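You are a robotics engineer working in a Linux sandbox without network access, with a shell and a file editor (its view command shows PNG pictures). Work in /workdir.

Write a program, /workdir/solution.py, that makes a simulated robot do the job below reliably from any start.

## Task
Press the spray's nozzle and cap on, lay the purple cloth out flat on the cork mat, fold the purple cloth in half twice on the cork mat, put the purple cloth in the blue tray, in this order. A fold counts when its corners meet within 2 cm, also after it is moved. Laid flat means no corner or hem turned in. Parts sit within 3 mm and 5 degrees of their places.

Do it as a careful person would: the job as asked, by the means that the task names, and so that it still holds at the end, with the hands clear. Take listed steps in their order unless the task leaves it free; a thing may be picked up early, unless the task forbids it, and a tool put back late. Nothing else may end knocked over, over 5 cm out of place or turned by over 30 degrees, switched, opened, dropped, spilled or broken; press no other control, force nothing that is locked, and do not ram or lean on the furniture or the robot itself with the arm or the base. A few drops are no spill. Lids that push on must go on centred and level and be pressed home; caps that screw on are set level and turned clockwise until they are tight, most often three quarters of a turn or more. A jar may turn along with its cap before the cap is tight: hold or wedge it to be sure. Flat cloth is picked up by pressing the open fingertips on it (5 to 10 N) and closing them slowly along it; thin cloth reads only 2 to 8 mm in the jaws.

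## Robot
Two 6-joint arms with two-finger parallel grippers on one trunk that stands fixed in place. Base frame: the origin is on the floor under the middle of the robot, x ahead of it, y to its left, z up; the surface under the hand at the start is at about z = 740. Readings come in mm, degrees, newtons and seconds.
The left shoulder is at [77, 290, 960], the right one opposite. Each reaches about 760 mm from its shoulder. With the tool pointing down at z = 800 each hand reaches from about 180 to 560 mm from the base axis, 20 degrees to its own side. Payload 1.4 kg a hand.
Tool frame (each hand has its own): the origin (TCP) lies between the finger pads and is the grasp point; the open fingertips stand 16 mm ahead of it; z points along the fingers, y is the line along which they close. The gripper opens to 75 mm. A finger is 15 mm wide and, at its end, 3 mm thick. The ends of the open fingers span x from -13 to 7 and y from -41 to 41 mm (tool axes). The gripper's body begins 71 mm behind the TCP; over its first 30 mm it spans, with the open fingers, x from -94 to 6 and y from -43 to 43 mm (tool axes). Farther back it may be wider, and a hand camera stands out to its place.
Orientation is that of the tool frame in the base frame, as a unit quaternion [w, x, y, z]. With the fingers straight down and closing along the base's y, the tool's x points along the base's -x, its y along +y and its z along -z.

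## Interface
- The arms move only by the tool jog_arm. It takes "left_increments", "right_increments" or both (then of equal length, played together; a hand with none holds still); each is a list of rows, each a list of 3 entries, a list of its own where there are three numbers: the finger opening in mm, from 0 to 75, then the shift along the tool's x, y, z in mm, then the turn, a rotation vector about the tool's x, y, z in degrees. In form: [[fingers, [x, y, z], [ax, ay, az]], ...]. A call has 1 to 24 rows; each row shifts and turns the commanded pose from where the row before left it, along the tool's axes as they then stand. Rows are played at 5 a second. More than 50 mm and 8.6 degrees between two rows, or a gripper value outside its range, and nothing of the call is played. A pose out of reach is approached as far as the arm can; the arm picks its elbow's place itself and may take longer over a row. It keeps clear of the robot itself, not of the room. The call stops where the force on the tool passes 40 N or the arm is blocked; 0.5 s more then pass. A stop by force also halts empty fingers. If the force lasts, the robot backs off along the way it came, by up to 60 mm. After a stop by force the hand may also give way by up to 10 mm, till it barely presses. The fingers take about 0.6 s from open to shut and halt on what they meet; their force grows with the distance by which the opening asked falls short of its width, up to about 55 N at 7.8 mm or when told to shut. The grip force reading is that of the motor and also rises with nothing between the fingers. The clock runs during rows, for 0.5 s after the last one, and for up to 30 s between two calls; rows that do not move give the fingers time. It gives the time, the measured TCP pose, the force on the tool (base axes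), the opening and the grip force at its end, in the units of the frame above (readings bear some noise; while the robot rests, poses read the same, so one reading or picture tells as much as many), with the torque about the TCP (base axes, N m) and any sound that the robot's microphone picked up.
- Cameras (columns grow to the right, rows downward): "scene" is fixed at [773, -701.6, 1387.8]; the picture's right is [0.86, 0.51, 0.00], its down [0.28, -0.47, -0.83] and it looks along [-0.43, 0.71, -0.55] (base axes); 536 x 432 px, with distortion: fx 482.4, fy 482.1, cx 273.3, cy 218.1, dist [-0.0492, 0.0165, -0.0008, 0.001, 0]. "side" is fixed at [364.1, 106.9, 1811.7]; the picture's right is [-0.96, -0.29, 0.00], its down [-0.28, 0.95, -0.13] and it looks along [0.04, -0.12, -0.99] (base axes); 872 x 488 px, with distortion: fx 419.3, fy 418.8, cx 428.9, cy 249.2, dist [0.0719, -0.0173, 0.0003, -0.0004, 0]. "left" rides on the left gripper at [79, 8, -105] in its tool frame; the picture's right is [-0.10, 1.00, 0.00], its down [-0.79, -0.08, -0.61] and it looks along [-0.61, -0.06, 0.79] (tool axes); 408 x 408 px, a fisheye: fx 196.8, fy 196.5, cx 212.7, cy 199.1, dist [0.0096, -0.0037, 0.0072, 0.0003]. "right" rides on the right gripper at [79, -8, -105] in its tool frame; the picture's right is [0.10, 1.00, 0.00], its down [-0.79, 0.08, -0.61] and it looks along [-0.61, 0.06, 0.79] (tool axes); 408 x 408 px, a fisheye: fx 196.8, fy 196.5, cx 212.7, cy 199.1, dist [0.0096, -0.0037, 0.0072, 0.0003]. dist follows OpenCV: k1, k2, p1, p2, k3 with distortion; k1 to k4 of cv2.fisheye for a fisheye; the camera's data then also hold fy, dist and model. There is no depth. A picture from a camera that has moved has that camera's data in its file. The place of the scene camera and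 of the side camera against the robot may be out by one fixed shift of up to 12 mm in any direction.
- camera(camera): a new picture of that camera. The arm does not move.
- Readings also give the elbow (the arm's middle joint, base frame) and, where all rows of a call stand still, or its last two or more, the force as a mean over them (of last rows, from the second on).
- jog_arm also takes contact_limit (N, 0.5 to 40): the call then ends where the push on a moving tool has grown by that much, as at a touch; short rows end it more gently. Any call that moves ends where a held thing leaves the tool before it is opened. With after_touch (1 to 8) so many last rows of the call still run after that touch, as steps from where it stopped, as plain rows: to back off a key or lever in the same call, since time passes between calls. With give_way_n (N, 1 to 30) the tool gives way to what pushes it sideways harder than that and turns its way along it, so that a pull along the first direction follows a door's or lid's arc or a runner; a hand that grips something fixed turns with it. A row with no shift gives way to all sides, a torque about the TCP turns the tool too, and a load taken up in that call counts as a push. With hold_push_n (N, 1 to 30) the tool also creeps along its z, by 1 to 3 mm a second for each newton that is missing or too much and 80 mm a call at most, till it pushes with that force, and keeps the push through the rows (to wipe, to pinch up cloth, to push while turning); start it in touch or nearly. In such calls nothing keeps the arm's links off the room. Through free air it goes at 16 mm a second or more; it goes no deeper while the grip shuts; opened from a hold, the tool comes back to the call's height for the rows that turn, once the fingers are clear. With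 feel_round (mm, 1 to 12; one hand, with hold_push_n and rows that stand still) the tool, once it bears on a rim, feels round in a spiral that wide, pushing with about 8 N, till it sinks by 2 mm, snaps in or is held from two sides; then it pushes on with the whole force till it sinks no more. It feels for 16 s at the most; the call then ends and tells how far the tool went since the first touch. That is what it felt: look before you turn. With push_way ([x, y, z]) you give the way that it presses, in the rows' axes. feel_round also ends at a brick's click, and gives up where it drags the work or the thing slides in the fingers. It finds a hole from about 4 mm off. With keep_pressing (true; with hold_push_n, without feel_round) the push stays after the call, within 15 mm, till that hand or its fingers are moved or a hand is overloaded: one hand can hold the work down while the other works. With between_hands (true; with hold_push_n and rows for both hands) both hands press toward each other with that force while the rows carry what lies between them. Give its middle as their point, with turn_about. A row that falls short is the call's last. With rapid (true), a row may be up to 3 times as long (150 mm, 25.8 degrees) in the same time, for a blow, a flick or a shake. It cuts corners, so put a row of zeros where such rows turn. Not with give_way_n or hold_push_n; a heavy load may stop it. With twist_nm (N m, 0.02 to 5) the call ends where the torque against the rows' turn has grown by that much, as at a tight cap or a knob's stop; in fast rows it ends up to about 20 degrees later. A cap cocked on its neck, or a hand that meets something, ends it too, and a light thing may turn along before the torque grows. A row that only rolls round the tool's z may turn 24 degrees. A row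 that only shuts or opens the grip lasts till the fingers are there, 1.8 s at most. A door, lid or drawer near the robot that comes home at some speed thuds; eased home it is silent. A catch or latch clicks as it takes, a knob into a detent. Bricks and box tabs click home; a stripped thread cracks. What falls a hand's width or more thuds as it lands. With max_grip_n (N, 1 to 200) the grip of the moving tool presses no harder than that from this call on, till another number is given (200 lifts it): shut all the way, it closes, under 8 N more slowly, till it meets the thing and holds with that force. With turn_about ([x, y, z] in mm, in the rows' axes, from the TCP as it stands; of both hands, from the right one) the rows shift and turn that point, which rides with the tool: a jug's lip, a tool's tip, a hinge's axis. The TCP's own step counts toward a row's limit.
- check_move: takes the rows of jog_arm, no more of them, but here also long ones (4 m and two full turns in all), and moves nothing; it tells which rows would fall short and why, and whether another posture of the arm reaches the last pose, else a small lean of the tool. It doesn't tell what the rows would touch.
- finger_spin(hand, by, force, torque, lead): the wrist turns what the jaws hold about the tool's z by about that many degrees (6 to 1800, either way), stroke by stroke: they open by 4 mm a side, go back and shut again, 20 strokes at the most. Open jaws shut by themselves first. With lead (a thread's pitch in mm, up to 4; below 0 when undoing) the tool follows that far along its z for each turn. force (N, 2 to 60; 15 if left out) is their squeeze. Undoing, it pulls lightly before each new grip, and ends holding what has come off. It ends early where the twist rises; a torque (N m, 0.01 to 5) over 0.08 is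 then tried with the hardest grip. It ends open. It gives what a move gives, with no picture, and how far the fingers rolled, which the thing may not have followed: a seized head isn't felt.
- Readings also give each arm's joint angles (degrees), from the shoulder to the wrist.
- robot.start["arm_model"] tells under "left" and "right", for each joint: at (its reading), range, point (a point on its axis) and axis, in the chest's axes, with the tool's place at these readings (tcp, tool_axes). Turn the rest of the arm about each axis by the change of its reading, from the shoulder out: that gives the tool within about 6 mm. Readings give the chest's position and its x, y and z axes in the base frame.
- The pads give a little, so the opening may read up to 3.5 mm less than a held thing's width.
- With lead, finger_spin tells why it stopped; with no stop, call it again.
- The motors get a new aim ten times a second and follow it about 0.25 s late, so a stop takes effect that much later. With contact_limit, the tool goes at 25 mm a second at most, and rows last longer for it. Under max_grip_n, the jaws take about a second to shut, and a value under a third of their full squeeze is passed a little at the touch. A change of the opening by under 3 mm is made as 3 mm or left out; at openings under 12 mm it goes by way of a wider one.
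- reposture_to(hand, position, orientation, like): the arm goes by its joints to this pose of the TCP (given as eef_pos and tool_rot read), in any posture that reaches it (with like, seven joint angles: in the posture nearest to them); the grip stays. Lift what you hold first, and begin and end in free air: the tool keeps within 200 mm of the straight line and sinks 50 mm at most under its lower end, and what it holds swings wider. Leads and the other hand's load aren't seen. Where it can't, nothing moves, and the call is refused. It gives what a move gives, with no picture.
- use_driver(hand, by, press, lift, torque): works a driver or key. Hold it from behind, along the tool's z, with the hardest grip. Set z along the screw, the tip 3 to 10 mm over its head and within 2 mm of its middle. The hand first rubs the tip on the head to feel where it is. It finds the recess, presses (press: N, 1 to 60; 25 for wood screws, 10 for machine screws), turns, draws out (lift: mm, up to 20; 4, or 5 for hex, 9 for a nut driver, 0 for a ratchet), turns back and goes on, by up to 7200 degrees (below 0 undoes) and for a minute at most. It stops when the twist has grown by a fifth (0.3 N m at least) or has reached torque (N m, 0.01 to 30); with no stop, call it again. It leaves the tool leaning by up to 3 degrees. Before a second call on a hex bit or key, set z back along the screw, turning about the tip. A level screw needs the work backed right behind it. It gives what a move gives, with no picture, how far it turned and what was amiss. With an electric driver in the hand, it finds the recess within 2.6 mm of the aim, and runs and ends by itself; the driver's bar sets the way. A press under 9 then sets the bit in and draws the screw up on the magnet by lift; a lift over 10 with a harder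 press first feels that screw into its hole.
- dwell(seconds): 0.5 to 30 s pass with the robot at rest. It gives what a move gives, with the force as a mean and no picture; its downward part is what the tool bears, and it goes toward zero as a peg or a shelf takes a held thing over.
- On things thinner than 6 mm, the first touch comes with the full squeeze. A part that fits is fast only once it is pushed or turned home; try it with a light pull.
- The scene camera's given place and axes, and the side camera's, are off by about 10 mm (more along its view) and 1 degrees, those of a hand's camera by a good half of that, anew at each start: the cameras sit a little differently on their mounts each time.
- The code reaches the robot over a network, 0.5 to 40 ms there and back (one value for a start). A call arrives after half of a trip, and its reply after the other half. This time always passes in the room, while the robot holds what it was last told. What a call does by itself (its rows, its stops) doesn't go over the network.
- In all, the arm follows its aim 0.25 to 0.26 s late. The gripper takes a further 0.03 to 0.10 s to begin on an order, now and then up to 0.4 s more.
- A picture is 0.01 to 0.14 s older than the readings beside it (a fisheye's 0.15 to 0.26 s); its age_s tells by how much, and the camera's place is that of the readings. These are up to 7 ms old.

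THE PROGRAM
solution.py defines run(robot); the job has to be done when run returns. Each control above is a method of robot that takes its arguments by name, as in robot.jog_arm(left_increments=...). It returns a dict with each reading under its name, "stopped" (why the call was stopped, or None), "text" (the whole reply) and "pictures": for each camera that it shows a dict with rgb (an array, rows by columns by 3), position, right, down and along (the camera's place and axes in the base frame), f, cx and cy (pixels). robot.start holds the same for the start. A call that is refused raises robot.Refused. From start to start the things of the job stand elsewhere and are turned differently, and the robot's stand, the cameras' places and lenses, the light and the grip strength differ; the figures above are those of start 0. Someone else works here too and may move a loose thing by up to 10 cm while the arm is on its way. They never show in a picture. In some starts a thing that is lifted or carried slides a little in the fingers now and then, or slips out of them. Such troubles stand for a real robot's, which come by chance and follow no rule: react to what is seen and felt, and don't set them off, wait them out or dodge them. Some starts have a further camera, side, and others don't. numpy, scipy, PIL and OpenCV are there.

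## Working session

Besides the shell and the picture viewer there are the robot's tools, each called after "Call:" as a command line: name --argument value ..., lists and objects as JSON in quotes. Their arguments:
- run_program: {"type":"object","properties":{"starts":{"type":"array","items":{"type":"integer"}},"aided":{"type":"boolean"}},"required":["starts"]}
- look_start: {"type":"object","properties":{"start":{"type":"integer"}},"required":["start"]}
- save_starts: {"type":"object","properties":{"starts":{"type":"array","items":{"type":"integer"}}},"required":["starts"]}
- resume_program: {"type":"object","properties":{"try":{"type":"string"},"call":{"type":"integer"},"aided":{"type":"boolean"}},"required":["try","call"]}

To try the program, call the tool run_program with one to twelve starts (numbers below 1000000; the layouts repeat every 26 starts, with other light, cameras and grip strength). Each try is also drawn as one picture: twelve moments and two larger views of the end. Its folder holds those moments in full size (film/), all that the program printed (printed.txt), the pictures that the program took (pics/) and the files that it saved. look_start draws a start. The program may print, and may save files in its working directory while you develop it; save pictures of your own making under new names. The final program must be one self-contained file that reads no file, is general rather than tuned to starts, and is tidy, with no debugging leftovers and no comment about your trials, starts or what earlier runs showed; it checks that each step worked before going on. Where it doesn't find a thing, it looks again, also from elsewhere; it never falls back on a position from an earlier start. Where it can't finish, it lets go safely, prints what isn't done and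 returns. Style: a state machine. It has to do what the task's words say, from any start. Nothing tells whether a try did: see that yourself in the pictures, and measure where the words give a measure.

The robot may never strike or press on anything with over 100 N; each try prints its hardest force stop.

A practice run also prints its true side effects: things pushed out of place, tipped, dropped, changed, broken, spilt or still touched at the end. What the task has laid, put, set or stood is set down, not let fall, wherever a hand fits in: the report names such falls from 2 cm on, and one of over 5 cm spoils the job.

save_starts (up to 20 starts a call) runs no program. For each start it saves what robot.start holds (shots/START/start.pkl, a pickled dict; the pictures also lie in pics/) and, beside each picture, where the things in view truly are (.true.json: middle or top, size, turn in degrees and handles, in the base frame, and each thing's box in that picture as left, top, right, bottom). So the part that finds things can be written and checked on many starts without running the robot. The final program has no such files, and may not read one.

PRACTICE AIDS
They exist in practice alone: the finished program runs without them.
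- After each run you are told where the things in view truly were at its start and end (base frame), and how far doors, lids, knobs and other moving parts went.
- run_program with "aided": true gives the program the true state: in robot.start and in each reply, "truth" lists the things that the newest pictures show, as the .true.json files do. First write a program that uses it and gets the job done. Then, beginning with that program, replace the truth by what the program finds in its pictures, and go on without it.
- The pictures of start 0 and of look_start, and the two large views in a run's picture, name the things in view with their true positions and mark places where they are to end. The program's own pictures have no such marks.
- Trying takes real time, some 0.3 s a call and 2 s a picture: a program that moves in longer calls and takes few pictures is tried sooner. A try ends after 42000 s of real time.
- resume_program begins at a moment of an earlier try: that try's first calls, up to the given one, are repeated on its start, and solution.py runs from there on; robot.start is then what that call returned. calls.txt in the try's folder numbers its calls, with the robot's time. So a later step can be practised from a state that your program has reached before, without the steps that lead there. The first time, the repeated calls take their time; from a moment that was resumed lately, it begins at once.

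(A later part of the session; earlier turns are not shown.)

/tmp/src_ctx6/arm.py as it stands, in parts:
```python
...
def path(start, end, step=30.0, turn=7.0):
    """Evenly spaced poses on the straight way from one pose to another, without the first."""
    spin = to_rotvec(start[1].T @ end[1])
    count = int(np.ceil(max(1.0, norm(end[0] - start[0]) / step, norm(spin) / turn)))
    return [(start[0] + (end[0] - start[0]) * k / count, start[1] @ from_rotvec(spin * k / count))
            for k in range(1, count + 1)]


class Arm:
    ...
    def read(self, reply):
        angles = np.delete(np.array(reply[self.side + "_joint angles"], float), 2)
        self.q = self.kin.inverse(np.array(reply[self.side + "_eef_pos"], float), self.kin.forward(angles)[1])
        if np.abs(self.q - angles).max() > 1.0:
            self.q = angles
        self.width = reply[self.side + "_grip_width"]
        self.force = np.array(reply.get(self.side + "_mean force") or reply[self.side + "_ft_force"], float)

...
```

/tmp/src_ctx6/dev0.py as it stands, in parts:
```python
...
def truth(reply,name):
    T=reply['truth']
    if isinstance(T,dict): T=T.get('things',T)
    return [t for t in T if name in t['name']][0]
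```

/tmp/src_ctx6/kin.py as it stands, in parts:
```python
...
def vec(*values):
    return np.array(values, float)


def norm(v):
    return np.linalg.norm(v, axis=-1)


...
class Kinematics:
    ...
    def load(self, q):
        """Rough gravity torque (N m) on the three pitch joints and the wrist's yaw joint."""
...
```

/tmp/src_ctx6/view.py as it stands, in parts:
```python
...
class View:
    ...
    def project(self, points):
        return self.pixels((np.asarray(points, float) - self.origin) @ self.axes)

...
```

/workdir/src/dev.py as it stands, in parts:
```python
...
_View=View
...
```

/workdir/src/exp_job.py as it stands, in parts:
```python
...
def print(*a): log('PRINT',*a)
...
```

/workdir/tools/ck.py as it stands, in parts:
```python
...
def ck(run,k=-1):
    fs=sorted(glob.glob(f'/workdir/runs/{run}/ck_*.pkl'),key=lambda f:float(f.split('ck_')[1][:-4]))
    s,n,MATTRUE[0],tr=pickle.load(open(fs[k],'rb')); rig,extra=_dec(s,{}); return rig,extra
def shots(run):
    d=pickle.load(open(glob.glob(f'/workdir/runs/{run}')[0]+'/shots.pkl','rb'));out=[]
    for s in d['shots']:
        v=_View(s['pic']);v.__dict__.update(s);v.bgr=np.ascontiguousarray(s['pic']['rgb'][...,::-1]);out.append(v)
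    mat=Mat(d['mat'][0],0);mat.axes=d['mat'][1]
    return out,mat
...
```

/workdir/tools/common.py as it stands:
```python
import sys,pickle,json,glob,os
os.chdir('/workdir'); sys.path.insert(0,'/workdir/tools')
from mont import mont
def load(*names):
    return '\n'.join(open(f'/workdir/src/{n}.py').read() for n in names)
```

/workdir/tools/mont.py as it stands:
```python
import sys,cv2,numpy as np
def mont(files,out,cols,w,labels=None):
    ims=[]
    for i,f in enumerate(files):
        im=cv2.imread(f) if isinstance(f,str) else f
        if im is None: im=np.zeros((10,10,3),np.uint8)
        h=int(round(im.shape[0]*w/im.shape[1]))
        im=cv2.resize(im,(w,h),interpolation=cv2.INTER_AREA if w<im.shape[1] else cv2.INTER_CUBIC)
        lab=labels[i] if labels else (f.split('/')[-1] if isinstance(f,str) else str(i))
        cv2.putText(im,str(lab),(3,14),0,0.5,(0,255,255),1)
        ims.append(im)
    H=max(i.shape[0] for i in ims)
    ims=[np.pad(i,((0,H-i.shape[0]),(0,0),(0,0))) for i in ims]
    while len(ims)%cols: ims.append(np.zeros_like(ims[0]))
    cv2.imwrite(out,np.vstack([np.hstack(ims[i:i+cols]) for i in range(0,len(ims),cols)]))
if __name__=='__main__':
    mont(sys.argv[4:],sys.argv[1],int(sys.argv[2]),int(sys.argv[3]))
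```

```bash
cd /workdir; cat src/spray.py; cat tools/ck.py
```

```text
# ---------------------------------------------------------------- handling the spray's parts

HOLD = vec(2.0, 0.0, 9.0)
FINE_YAWS, FINE_TILTS = (grid.ravel() for grid in np.meshgrid(np.arange(-180.0, 180.0, 5.0), np.arange(-50.0, 58.0, 2.5)))
FINE = tool_axes(FINE_YAWS, FINE_TILTS)


def outward(arm, point):
    return heading(point - arm.kin.base)


def clash(posts, points, clear):
    """Whether points come near a post."""
    hit = np.zeros(points.shape[:-1], bool)
    for place, radius, top in posts.values():
        hit |= (norm((points - place)[..., :2]) < radius + clear) & (points[..., 2] < top + 3.0)
    return hit


def peek(arm, point, yaw, distance=170.0):
    """A close view of a point, as near as may be along a heading, past the bottle."""
    origin = arm.model.camera_mount()[0]
    options = []
    for more in (0.0, 50.0, 110.0, 180.0):
        points = point - POSTURES @ (origin + (distance + more) * vec(-0.36, 0.0, 0.93))
        cost = np.abs(wrap(YAWS - yaw)) + np.abs(TILTS - 25.0) + 0.25 * more + strain(arm, points, POSTURES, (0.0, -25.0))
        sight = point + (points + POSTURES @ origin - point) * np.linspace(0.1, 0.9, 9)[:, None, None]
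        for place, radius, top in arm.rig.posts.values():
            if norm((place - point)[:2]) > radius:
                cost += 150.0 * ((norm((sight - place)[..., :2]) < radius + 16.0) & (sight[..., 2] < top + 10.0)).any(0)
        cost += 1000.0 * ((points[:, 2] - lowest_tip(POSTURES) < 820.0) | clash(arm.rig.posts, points - UP * 50.0, 35.0))
        options.append((cost.min(), points[cost.argmin()], POSTURES[cost.argmin()]))
    cost, *pose = min(options, key=lambda option: option[0])
    if cost > 1000.0:
        raise Failed("the hand cannot get a close view")
    glide(arm.rig, {arm: pose})
    return arm.look()


def close_in(arm, part, goal, axes, opening=None):
    """Come straight down to a pose that goes with a part, placing the part against the hand on the way."""
    glide(arm.rig, {arm: (goal() + UP * 70.0, axes)}, None if opening is None else {arm: [opening]})
    for height in (70.0, 30.0, 0.0):
        if height < 70.0:
            arm.move(goal() + UP * height, axes, step=15.0)
        view = arm.look()
        view.origin, view.axes = arm.model.camera(arm.q)
        steep = unit(view.origin - part.centre)[2] > 0.55 or height == 70.0
        part.fit([view], (2.5, 1.0, 0.3, 0.1), np.eye(3)[:2] if steep else [axes[:, 1], UP])
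        log('      close', part.name, part.centre, round(part.agreement(view), 2), steep)
        if part.agreement(view) < part.enough - 0.25:
            raise Failed(f"the {part.name} is not where it was seen")
    return view


def across_sight(arm, part, view):
    """Two directions across a view's line of sight to a part."""
    return [arm.axes[:, 1], np.cross(arm.axes[:, 1], unit(part.centre - view.origin))]


def grasp_poses(arm, part, axes):
    """Poses that straddle a part, and what each costs. At the end of the arm's reach they take its near end."""
    tip = at_height(part.centre, part.centre[2] - part.height + (part.hold if part.upright else 3.0))
    others = {name: post for name, post in arm.rig.posts.items() if name != part.name}
    middle = tip_pose(tip, axes, HOLD)[0]
    points = np.array([middle, middle + 2.0 * UP - along(outward(arm, tip)) * (3.0 if part.upright else 0.3 * part.length)])
    cost = strain(arm, points, np.array([axes, axes]), (0.0, 30.0), -2.0, others) + [[0.0], [120.0]]
    cost += 3.0 * np.maximum(np.degrees(np.arcsin(axes[:, 2, 0])) - 30.0, 0.0)
    for side in (-1.0, 1.0):
        for spot in (vec(3.0, side * (part.radius + 10.0), 14.0), vec(-3.0, side * (part.radius + 14.0), -5.0)):
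            cost += 300.0 * clash(others, points + axes @ spot, 8.0)
    return points[cost.argmin(0), np.arange(len(axes))], cost.min(0)


def grasp(arm, part, axes):
    """Close the fingers on a part and lift it. The arm then knows the part's place in the tool's frame."""
    def goal():
        return grasp_poses(arm, part, axes[None])[0][0]

    endwise = abs(part.axis @ axes[:, 1])
    opening = 2.0 * part.radius + 16.0 + (part.length - part.radius) * endwise
    close_in(arm, part, lambda: goal() + UP * (part.height + 14.0), axes, opening)
    del arm.rig.posts[part.name]
    height = arm.sink(goal(), axes, 4.0, 3.0)[1]
    view = arm.glimpse()
    part.fit([view], (0.4, 0.1), across_sight(arm, part, view))
    log('   grasp', part.centre, round(part.agreement(view), 2), arm.point - goal())
    if height > goal()[2] + 7.0 or part.agreement(view) < 0.25:
        raise Failed(f"the fingers did not come down round the {part.name}")
    arm.fingers(0.0, 4, max_grip_n=part.grip)
    view = arm.glimpse()
    if abs(arm.width + 1.5 - (part.length if endwise > 0.7 else 2.0 * part.radius)) > 4.0:
        raise Failed(f"the fingers missed the {part.name}")
    part.centre = part.centre + ((arm.point - part.centre) @ arm.axes[:, 1]) * arm.axes[:, 1]
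    part.fit([view], (0.3, 0.1), across_sight(arm, part, view)[1:])
    arm.held = type(part)(arm.axes.T @ (part.centre - arm.point), arm.axes.T @ part.axis)
    arm.held.clear = part.agreement(view)
    log('   closed', arm.width, round(part.agreement(view), 2), arm.held.centre)
    arm.shift(UP * 60.0, step=15.0)


def follow_slide(arm, view):
    """Note how far the held part has slid down in the fingers. Returns whether it still sits straight in them."""
    held = arm.held
    if arm.width < 2.0 * held.radius - 5.0:
        arm.held = None
        raise Failed(f"the {held.name} slipped out of the fingers")
    part = type(held)(arm.point + arm.axes @ held.centre, arm.axes @ held.axis).fit([view], (1.5, 0.5, 0.1), [UP])
    log('      slid', arm.axes.T @ (part.centre - arm.point) - held.centre, round(part.agreement(view), 2))
    held.centre = arm.axes.T @ (part.centre - arm.point)
    return part.agreement(view) > 0.6 * held.clear


def free_spot(rig, part):
    """A handy spot for a part on the mat's right half, clear of the other parts."""
    others = {name: post for name, post in rig.posts.items() if name != part.name}
    spots = rig.mat.centre + np.array([(x, y, 0.0) for x in np.arange(-140.0, 141.0, 20.0) for y in np.arange(-150.0, 1.0, 25.0)])
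    return spots[(norm(spots[:, :2] - [390.0, -160.0]) + 500.0 * clash(others, spots, 110.0)
                  + 500.0 * clash(others, spots, 50.0)).argmin()]


def set_down(arm, spot, axes):
    """Put the held part on a spot of the bench and draw the hand up."""
    height = type(arm.held)(spot, axes @ arm.held.axis).height
    over_bottle(arm, spot)
    glide(arm.rig, {arm: (spot + UP * (height + 45.0) - axes @ arm.held.centre, axes)})
    follow_slide(arm, arm.glimpse())
    goal = spot + UP * height - axes @ arm.held.centre
    arm.move(goal + UP * 14.0, axes, step=12.0)
    arm.sink(goal - UP * 8.0, axes, 3.0, 2.0)
    let_go(arm)


def put_aside(arm):
    """Stand the held part on a free spot, the same way up as it is held. Returns the spot."""
    spot, turns = free_spot(arm.rig, arm.held), np.arange(-180.0, 180.0, 10.0)
    axes = rot(2, turns) @ arm.axes
    points = spot + UP * arm.held.length / 2 - axes @ arm.held.centre
    set_down(arm, spot, axes[(strain(arm, points, axes, (0.0, 50.0)) + 0.1 * np.abs(turns)).argmin()])
    return spot


def let_go(arm):
    arm.play([arm.pose] * 3, np.linspace(arm.width, min(arm.width + 20.0, OPEN), 4)[1:])
    arm.held = None
    arm.shift(UP * 50.0, step=12.0)


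def turn_over(arm, part):
    """Take a part to a free spot and stand it on its open end, or else lay it so that it can be stood up next."""
    spot = free_spot(arm.rig, part)
    points, costs = grasp_poses(arm, part, FINE)
    askew = np.degrees(np.arcsin(np.abs(FINE[:, :, 1] @ part.axis).clip(0.0, 1.0)))
    costs = costs + np.minimum(askew, 110.0 - askew) * 4.0
    point = spot + UP * (part.length / 2 + 2.0)
    places = strain(arm, np.tile(point, (len(FINE), 1)), FINE, (0.0, 50.0))
    picks, puts = np.argsort(costs)[:300], np.flatnonzero(places < 1000.0)
    after = np.einsum("pij,gj->gpi", FINE[puts], part.axis @ FINE[picks])
    standing = np.degrees(np.arccos(np.clip(-after[..., 2], -1.0, 1.0))) * 15.0 + 2000.0 * (askew[picks, None] > 8.0)
    lying = 400.0 + np.abs(after[..., 2]) * 2000.0 + np.abs(wrap(heading(after) - outward(arm, spot)))
    total = costs[picks, None] + places[puts] + np.minimum(standing, lying)
    pick, put = np.unravel_index(total.argmin(), total.shape)
    log('   turn', part.name, yt(FINE[picks[pick]]), yt(FINE[puts[put]]), total.min(), costs[picks[pick]], after[pick, put])
    if costs[picks[pick]] > 1000.0:
        raise Failed(f"the {part.name} is out of reach")
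    grasp(arm, part, FINE[picks[pick]])
    set_down(arm, spot, FINE[puts[put]])
    return type(part)(spot + UP * 15.0, after[pick, put])


def over_bottle(arm, goal):
    """Lift the hand over the bottle's height if the bottle is near its way."""
    way = arm.point + np.linspace(0.0, 1.0, 20)[:, None] * at_height(goal - arm.point, 0.0)
    if clash(arm.rig.posts, way - UP * 50.0, 70.0).any():
        arm.move(at_height(arm.aimed[0], 925.0), step=20.0)


def pressing_costs(arm, bottle, height, axes):
    """Costs of postures for pushing down on the bottle with the fingertips at a height over its foot.

    The push should pass near the wrist's soft joints, the elbow be well bent and the camera see the label."""
    points = tip_pose(bottle.foot + UP * height, axes, HOLD)[0]
    cost = strain(arm, points, axes, (0.0, 45.0), posts={"bottle": (bottle.centre, 22.0, bottle.foot[2] + 90.0)})
    _, _, wrist, hand = arm.kin.chain(arm.kin.inverse(points, axes))[:4]
    out = along(outward(arm, hand))
    cost += 0.5 * np.hypot(((points - wrist) * out).sum(-1), ((points - hand) * np.cross(UP, out)).sum(-1))
    cost += 2.0 * np.maximum(50.0 - arm.model.joints(points + UP * 25.0, axes)[:, 2], 0.0)
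    cost += 2.0 * np.maximum(np.abs(wrap(heading(axes[:, :, 0]) - heading(bottle.front))) - 140.0, 0.0)
    return cost + 1000.0 * (axes[:, 2, 0] > 0.0)


def push_on(arm, bottle):
    """Centre the held part over the bottle and push it home, trying spots round about. Returns whether it went on."""
    def over(height):
        return bottle.foot + UP * (height + held.length / 2) - axes @ held.centre

    held = arm.held
    upright = np.abs(FINE @ held.axis + UP).max(1)
    axes = FINE[(pressing_costs(arm, bottle, held.seat + held.hold, FINE) + 3000.0 * upright).argmin()]
    axes = from_rotvec(np.degrees(np.cross(UP, axes @ held.axis))) @ axes
    log('   push', yt(axes), heading(bottle.front))
    over_bottle(arm, bottle.centre)
    view = close_in(arm, bottle, lambda: over(held.entry + 18.0), axes)
    ahead, clear, way = unit(np.cross(axes[:, 1], UP)), bottle.agreement(view), 0.0
    for nudge in (0.0, 2.0, 3.5, -1.8, -3.5, 1.0):
        if not follow_slide(arm, view):
            return False
        goal = over(held.seat - 6.0) + ahead * nudge * way
        misalign(arm, held, bottle)
        _, touch, snapped = arm.sink(goal, axes, 3.5, 2.5)
        log('   touched', touch - over(held.entry)[2])
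        # A touch that comes early means that the bottle is nearer to the camera than it seemed.
        way = way or np.sign(over(held.entry + 1.5)[2] - touch)
        if not snapped:
            push, height, snapped = arm.sink(goal, axes, 18.0, 2.0, onward=True)
        if not snapped and push > 14.0 and height < max(touch - 1.5, over(held.guided)[2]):
            push, height, snapped = arm.sink(goal, axes, 29.0, 2.0, onward=True)
        log('   pushed', nudge * way, arm.force[2], arm.point[2] - touch, arm.point[2] - over(held.seat)[2], snapped)
        st('pushed', held.name, 'bottle')
        if snapped:
            return True
        arm.play([arm.pose])
        arm.shift(UP * 16.0, step=6.0)
        if Bottle(bottle.centre + UP * 6.0).fit([arm.glimpse()], (2.5, 0.8), [UP]).centre[2] > bottle.centre[2] + 7.0:
            log('   hangs')
            arm.sink(goal, axes, 30.0, 2.0)
            return True
        arm.move(over(held.entry + 24.0), axes, step=8.0)
        arm.sink(over(held.entry + 16.0), axes, 4.0, 3.0)
        view = arm.glimpse()
        if bottle.fit([view], (1.0, 0.3, 0.1)).agreement(view) < 0.5 * clear:
            raise Failed("the bottle has moved")
    return False


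def press_home(arm, bottle, kind):
    """Press on a part that sits too high on the bottle with the shut fingertips."""
    def over(height):
        return tip_pose(bottle.foot + UP * (height + kind.length), axes, vec(4.0, 0.0, 15.0))[0]

    axes = FINE[pressing_costs(arm, bottle, kind.seat + kind.length, FINE).argmin()]
    close_in(arm, bottle, lambda: over(kind.entry + 16.0), axes, 0.0)
    arm.sink(over(kind.seat - 6.0), axes, 32.0, 2.0)
    arm.play([arm.pose])
    arm.shift(UP * 50.0, step=12.0)
from common import *
import os
_cwd=os.getcwd(); os.chdir('/tmp'); exec(open('/workdir/solution.py').read()); os.chdir(_cwd)
def log(*a): print(*[np.round(x,2) if isinstance(x,float) else x for x in a])
def ck(run,k=-1):
    fs=sorted(glob.glob(f'/workdir/runs/{run}/ck_*.pkl'),key=lambda f:float(f.split('ck_')[1][:-4]))
    s,n,MATTRUE[0],tr=pickle.load(open(fs[k],'rb')); rig,extra=_dec(s,{}); return rig,extra
def shots(run):
    d=pickle.load(open(glob.glob(f'/workdir/runs/{run}')[0]+'/shots.pkl','rb'));out=[]
    for s in d['shots']:
        v=_View(s['pic']);v.__dict__.update(s);v.bgr=np.ascontiguousarray(s['pic']['rgb'][...,::-1]);out.append(v)
    mat=Mat(d['mat'][0],0);mat.axes=d['mat'][1]
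    return out,mat
def tru(v,mat,name,key='centre'):
    t=[t for n,t in v.truth.items() if name in n][0]
    return mat.centre+(np.array(t[key],float)-v.truth['cork mat']['top'])@mat.axes.T
def over(v,part,col,im,k=3):
    for p in v.project(part.contour(v)[0]): cv2.circle(im,tuple(np.int32((p+.5)*k)),1,col,-1)
def crop(v,parts,half=70,k=3):
    im=cv2.resize(v.bgr,None,fx=k,fy=k,interpolation=cv2.INTER_CUBIC)
    for p,c in zip(parts,[(0,0,255),(0,255,0),(255,0,0)]): over(v,p,c,im,k)
    u,w=np.int32(v.project(parts[0].centre)*k); im=cv2.copyMakeBorder(im,*[half*k]*4,0)
    return im[w:w+2*half*k,u:u+2*half*k].copy()
```

```bash
cd /workdir; ls runs/093_start4/pics | head -60 | tr '\n' ' '; cat tools/common.py | head -30; python3 - <<'E'
import cv2,glob,numpy as np
def pic(r,n): 
    f=glob.glob(f'/workdir/runs/093_start{r}/pics/{n:03d}_*.png'); return f
import os
for r in (4,5): print([os.path.basename(f) for f in sorted(glob.glob(f'/workdir/runs/093_start{r}/pics/*.png'))][12:40])
E
```

```text
000_left.json 000_left.png 000_right.json 000_right.png 000_scene.json 000_scene.png 000_side.json 000_side.png 001_scene.json 001_scene.png 002_side.json 002_side.png 006_left.json 006_left.png 010_left.json 010_left.png 013_left.json 013_left.png 017_left.json 017_left.png 020_left.json 020_left.png 024_left.json 024_left.png 028_right.json 028_right.png 032_right.json 032_right.png 035_right.json 035_right.png 039_right.json 039_right.png 043_right.json 043_right.png 046_right.json 046_right.png 050_right.json 050_right.png 052_scene.json 052_scene.png 055_right.json 055_right.png 059_right.json 059_right.png 062_right.json 062_right.png 066_right.json 066_right.png 070_right.json 070_right.png 071_scene.json 071_scene.png 074_right.json 074_right.png 078_right.json 078_right.png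 081_right.json 081_right.png 085_right.json 085_right.png import sys,pickle,json,glob,os
os.chdir('/workdir'); sys.path.insert(0,'/workdir/tools')
from mont import mont
def load(*names):
    return '\n'.join(open(f'/workdir/src/{n}.py').read() for n in names)
['028_right.png', '032_right.png', '035_right.png', '039_right.png', '043_right.png', '046_right.png', '050_right.png', '052_scene.png', '055_right.png', '059_right.png', '062_right.png', '066_right.png', '070_right.png', '071_scene.png', '074_right.png', '078_right.png', '081_right.png', '085_right.png', '089_right.png', '090_scene.png', '093_right.png', '097_right.png', '100_right.png', '104_right.png', '108_right.png', '109_scene.png', '112_right.png', '115_right.png']
['028_left.png', '033_right.png', '036_right.png', '040_right.png', '044_right.png', '048_right.png', '051_right.png', '055_right.png', '057_scene.png', '060_right.png', '064_right.png', '067_right.png', '071_right.png', '075_right.png', '079_right.png', '082_right.png', '086_right.png', '089_right.png', '093_right.png', '108_right.png', '111_right.png', '117_right.png', '118_scene.png', '121_right.png', '124_right.png', '128_right.png', '131_right.png', '135_right.png']
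```

```bash
cd /workdir; cat > tools/bot.py <<'E'
# usage: bot.py RUN "pic regex" name : crops about a thing's true place in the program's pictures
exec(open('/workdir/tools/ck.py').read())
import re
out=[];lab=[]
for spec in sys.argv[1:]:
    run,lo,hi,x,y,z=spec.split(',')
    for f in sorted(glob.glob(f'/workdir/runs/{run}/pics/*.png')):
        n=int(os.path.basename(f).split('_')[0])
        if not int(lo)<=n<=int(hi): continue
        j=json.load(open(f[:-3]+'json')); im=cv2.imread(f)
        j['rgb']=im[...,::-1]
        for k in('position','right','down','along'): j[k]=np.array(j[k])
        v=_View(j); u,w=np.int32(v.project(vec(x,y,z))); h=int(np.clip(90*v.focal[0]/norm(v.origin-vec(x,y,z)),40,120))
        if not(0<u<im.shape[1] and 0<w<im.shape[0]): continue
        out.append(cv2.resize(cv2.copyMakeBorder(im,h,h,h,h,0)[w:w+2*h,u:u+2*h],(300,300),interpolation=cv2.INTER_CUBIC)); lab.append(os.path.basename(f)[:-4])
mont(out,'view/a.png',6,250,lab)
E
tools/py tools/bot.py 093_start4,52,70,515,-283,797 093_start5,57,111,431,-272,797
```

```text
(no output)
```

View /workdir/view/a.png

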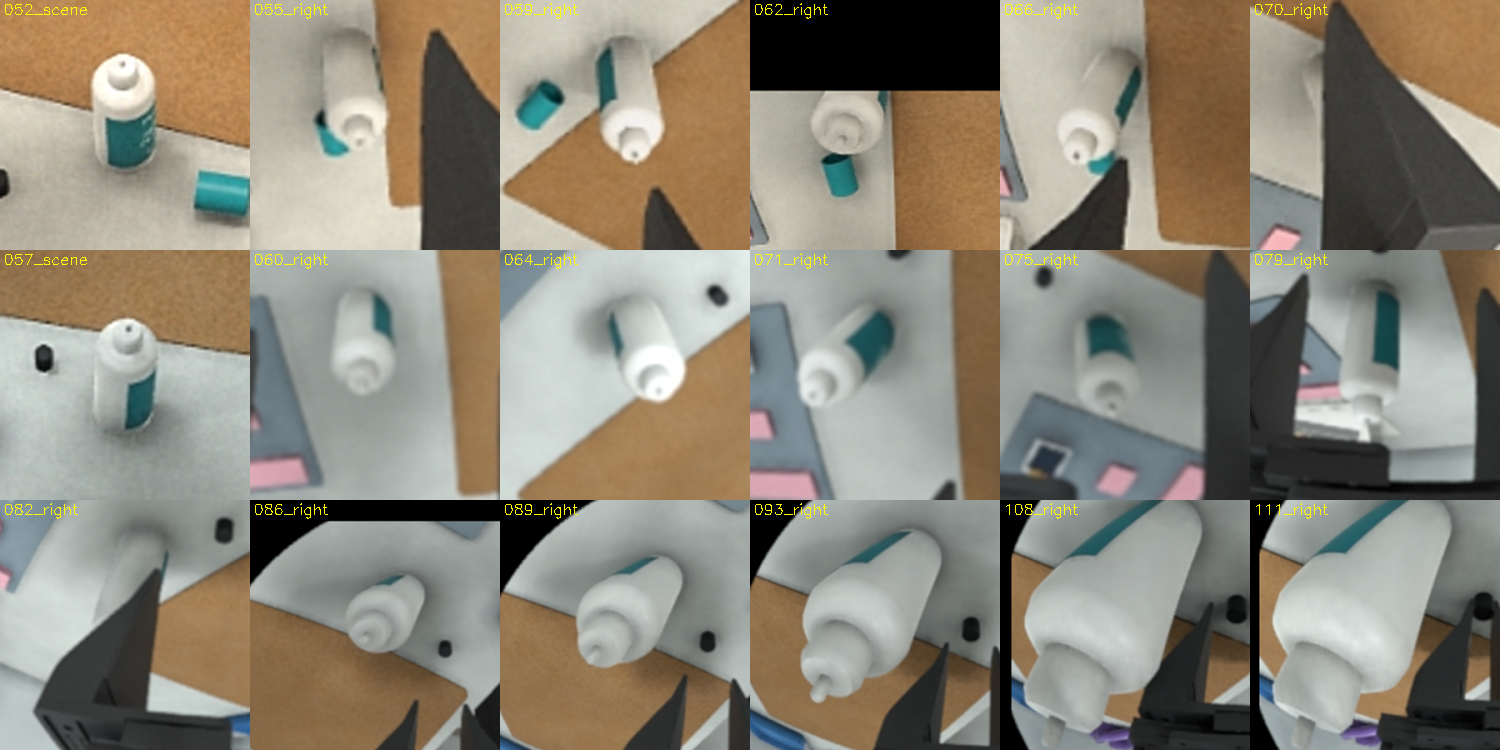

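```bash
cd /workdir; grep -hE "STOP|TEXT" runs/093_start*/dev.txt | sed -E 's/^\[[0-9]+\] //; s/[0-9]+(\.[0-9]+)?/N/g' | cut -c1-150 | sort | uniq -c | sort -rn | head -20; for s in 2 5 8 9 10; do echo "== $s"; grep -B2 -A1 -E "STOP.*(force|block)" runs/093_start$s/dev.txt | cut -c1-220 | head -14; done; tools/py - <<'E'
exec(open('/workdir/tools/ck.py').read())
S,mat=shots('093_start11')
for v in S:
    b=[t for n,t in v.truth.items() if 'bottle' in n][0]
    if v.n>430: print(v.n,v.tag,b['centre'],end='; ')
E
```

```text
     20 TEXT heard: snap
     17 TEXT left hand out of reach, approached as far as the arm can: row N (row N: the arm would meet the other arm; short by N mm and N degrees)
     15 TEXT right hand out of reach, approached as far as the arm can: row N (row N: the arm would meet the other arm; short by N mm and N degrees)
      9 STOP jog_arm stopped in row N (left hand): the arm was blocked (arm near the other arm); the commanded pose is now the measured one
      6 STOP jog_arm stopped in row N (right hand): the held thing left the tool; the commanded pose is now the measured one
      6 STOP jog_arm stopped in row N (left hand): the held thing left the tool; the commanded pose is now the measured one
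      5 TEXT right hand out of reach, approached as far as the arm can: row N (row N: the arm would meet the robot's body; short by N mm and N degrees)
      5 TEXT right hand out of reach, approached as far as the arm can: row N (row N: joint N at its end (N is at the shoulder); short by N mm and N degrees)
      3 TEXT left hand out of reach, approached as far as the arm can: row N (row N: the arm can't take that pose from this posture; short by N mm and N degre
      3 TEXT heard: thud
      2 STOP jog_arm stopped in row N (right hand): the force on the tool passed its limit at N N (the readings are from after the stop); the commanded pose i
      1 TEXT left hand out of reach, approached as far as the arm can: row N (row N: the arm would meet the robot's body; short by N mm and N degrees)
      1 STOP jog_arm stopped in row N (left hand): the force on the tool passed its limit at N N (the readings are from after the stop); the commanded pose is
== 2
[651]    hover left (-44, 25) 0.0
[653]    hover right (0, 10) 0.0
[656] STOP jog_arm stopped in row 14 (left hand): the force on the tool passed its limit at 40 N (the readings are from after the stop); the commanded pose is now the measured one
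[657]    pinch [('l', [-2.0, -0.6, -0.6], 13.0, np.float64(5.3)), ('r', [-3.6, 11.0, 0.0], 1.7, np.float64(10.8))]
== 5
[227] STATE find_parts 269.1
[230]       slid [-0.2 -0.   0.9] 0.79
[231] STOP jog_arm stopped in row 3 (right hand): the force on the tool passed its limit at 49 N (the readings are from after the stop); the commanded pose is now the measured one
[232]       sink 0.0 [-2.5  2.8 54.1] [-0.9  0.4  0.7] False
== 8
[497]    hover left (-45, 20) 0.0
[499]    hover right (22, 40) 0.0
[503] STOP jog_arm stopped in row 7 (right hand): the force on the tool passed its limit at 50 N (the readings are from after the stop); the commanded pose is now the measured one
[503]    pinch [('l', [-1.7, -15.0, 1.8], 2.5, np.float64(5.7)), ('r', [-4.9, -1.4, -1.2], 43.8, np.float64(13.0))]
--
[669] TEXT left hand out of reach, approached as far as the arm can: row 1 (row 1: the arm would meet the other arm; short by 8.0 mm and 1.0 degrees)
[669] TEXT right hand out of reach, approached as far as the arm can: row 1 (row 1: the arm would meet the other arm; short by 8.0 mm and 0.0 degrees)
[670] STOP jog_arm stopped in row 2 (left hand): the arm was blocked (arm near the other arm); the commanded pose is now the measured one
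[670] TEXT left hand out of reach, approached as far as the arm can: row 1 (row 1: the arm would meet the other arm; short by 38.0 mm and 7.0 degrees)
[670] TEXT right hand out of reach, approached as far as the arm can: row 1 (row 1: the arm would meet the other arm; short by 38.0 mm and 1.0 degrees)
[671] STOP jog_arm stopped in row 4 (left hand): the arm was blocked (arm near the other arm); the commanded pose is now the measured one
[672] TEXT right hand out of reach, approached as far as the arm can: row 3 (row 3: the arm would meet the robot's body; short by 0.0 mm and 0.0 degrees)
--
[680]    choose 18 [(0, 27), (1, 27)]
== 9
[714] STATE spread_cloth 972.4
[714]    choose 30 [(0, 28), (3, 27)]
[715] STOP jog_arm stopped in row 9 (left hand): the arm was blocked (arm near the other arm); the commanded pose is now the measured one
[718]    hover left (-67, 35) 0.0
== 10Traceback (most recent call last):
  File "<stdin>", line 5, in <module>
TypeError: print() got an unexpected keyword argument 'end'
```

```bash
cd /workdir && wc -l src/*.py && cat tools/dev.sh && cat /tmp/fl
```

```text
   188 src/arm.py
    42 src/arm0.py
   223 src/calib.py
   281 src/cloth.py
   136 src/clothsee.py
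    97 src/dev.py
    14 src/dev0.py
    87 src/exp_base.py
   136 src/exp_classic.py
    27 src/exp_damage.py
    11 src/exp_edge.py
    42 src/exp_fold.py
   104 src/exp_fold2.py
    33 src/exp_fold3.py
    41 src/exp_job.py
    57 src/exp_lift2.py
    25 src/exp_mirror.py
    47 src/exp_mount.py
   124 src/exp_old2.py
    27 src/exp_prim.py
    43 src/exp_rake.py
    26 src/exp_rel.py
    38 src/exp_scoop.py
     7 src/exp_spray.py
    16 src/exp_two.py
   265 src/fold.py
   176 src/fold_crease.py
   228 src/fold_ctx10.py
   176 src/fold_old.py
   208 src/fold_slay.py
   242 src/fold_twohand.py
   310 src/job.py
   301 src/job_crease.py
   302 src/job_ctx10.py
   302 src/job_old.py
   302 src/job_slay.py
   138 src/kin.py
    26 src/main.py
   182 src/parts.py
   156 src/plan.py
   142 src/slay.py
   247 src/spray.py
    70 src/view.py
  5645 total
#!/bin/bash
# usage: dev.sh "python settings"   (dev build of the state machine)
cd /workdir; (cat src/kin.py src/view.py src/calib.py src/arm.py src/plan.py src/parts.py src/spray.py src/clothsee.py src/cloth.py src/fold.py src/job.py src/main.py src/dev.py src/exp_base.py src/exp_job.py src/exp_fold3.py $EXTRA; echo "STOP=();CHECK=()"; echo "$1") > solution.py; python3 -m py_compile solution.py
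TMAX=1000;STOP=('open_strip','open_square');CHECK=('fold_first','take_end','stow_cloth');PAR.update(short=190,quarter=220);DRAW=dict(fold1=dict(pre=[0.,20.],depth1=[19.,23.]),fold2=dict(depth2=[20.,24.]))
```

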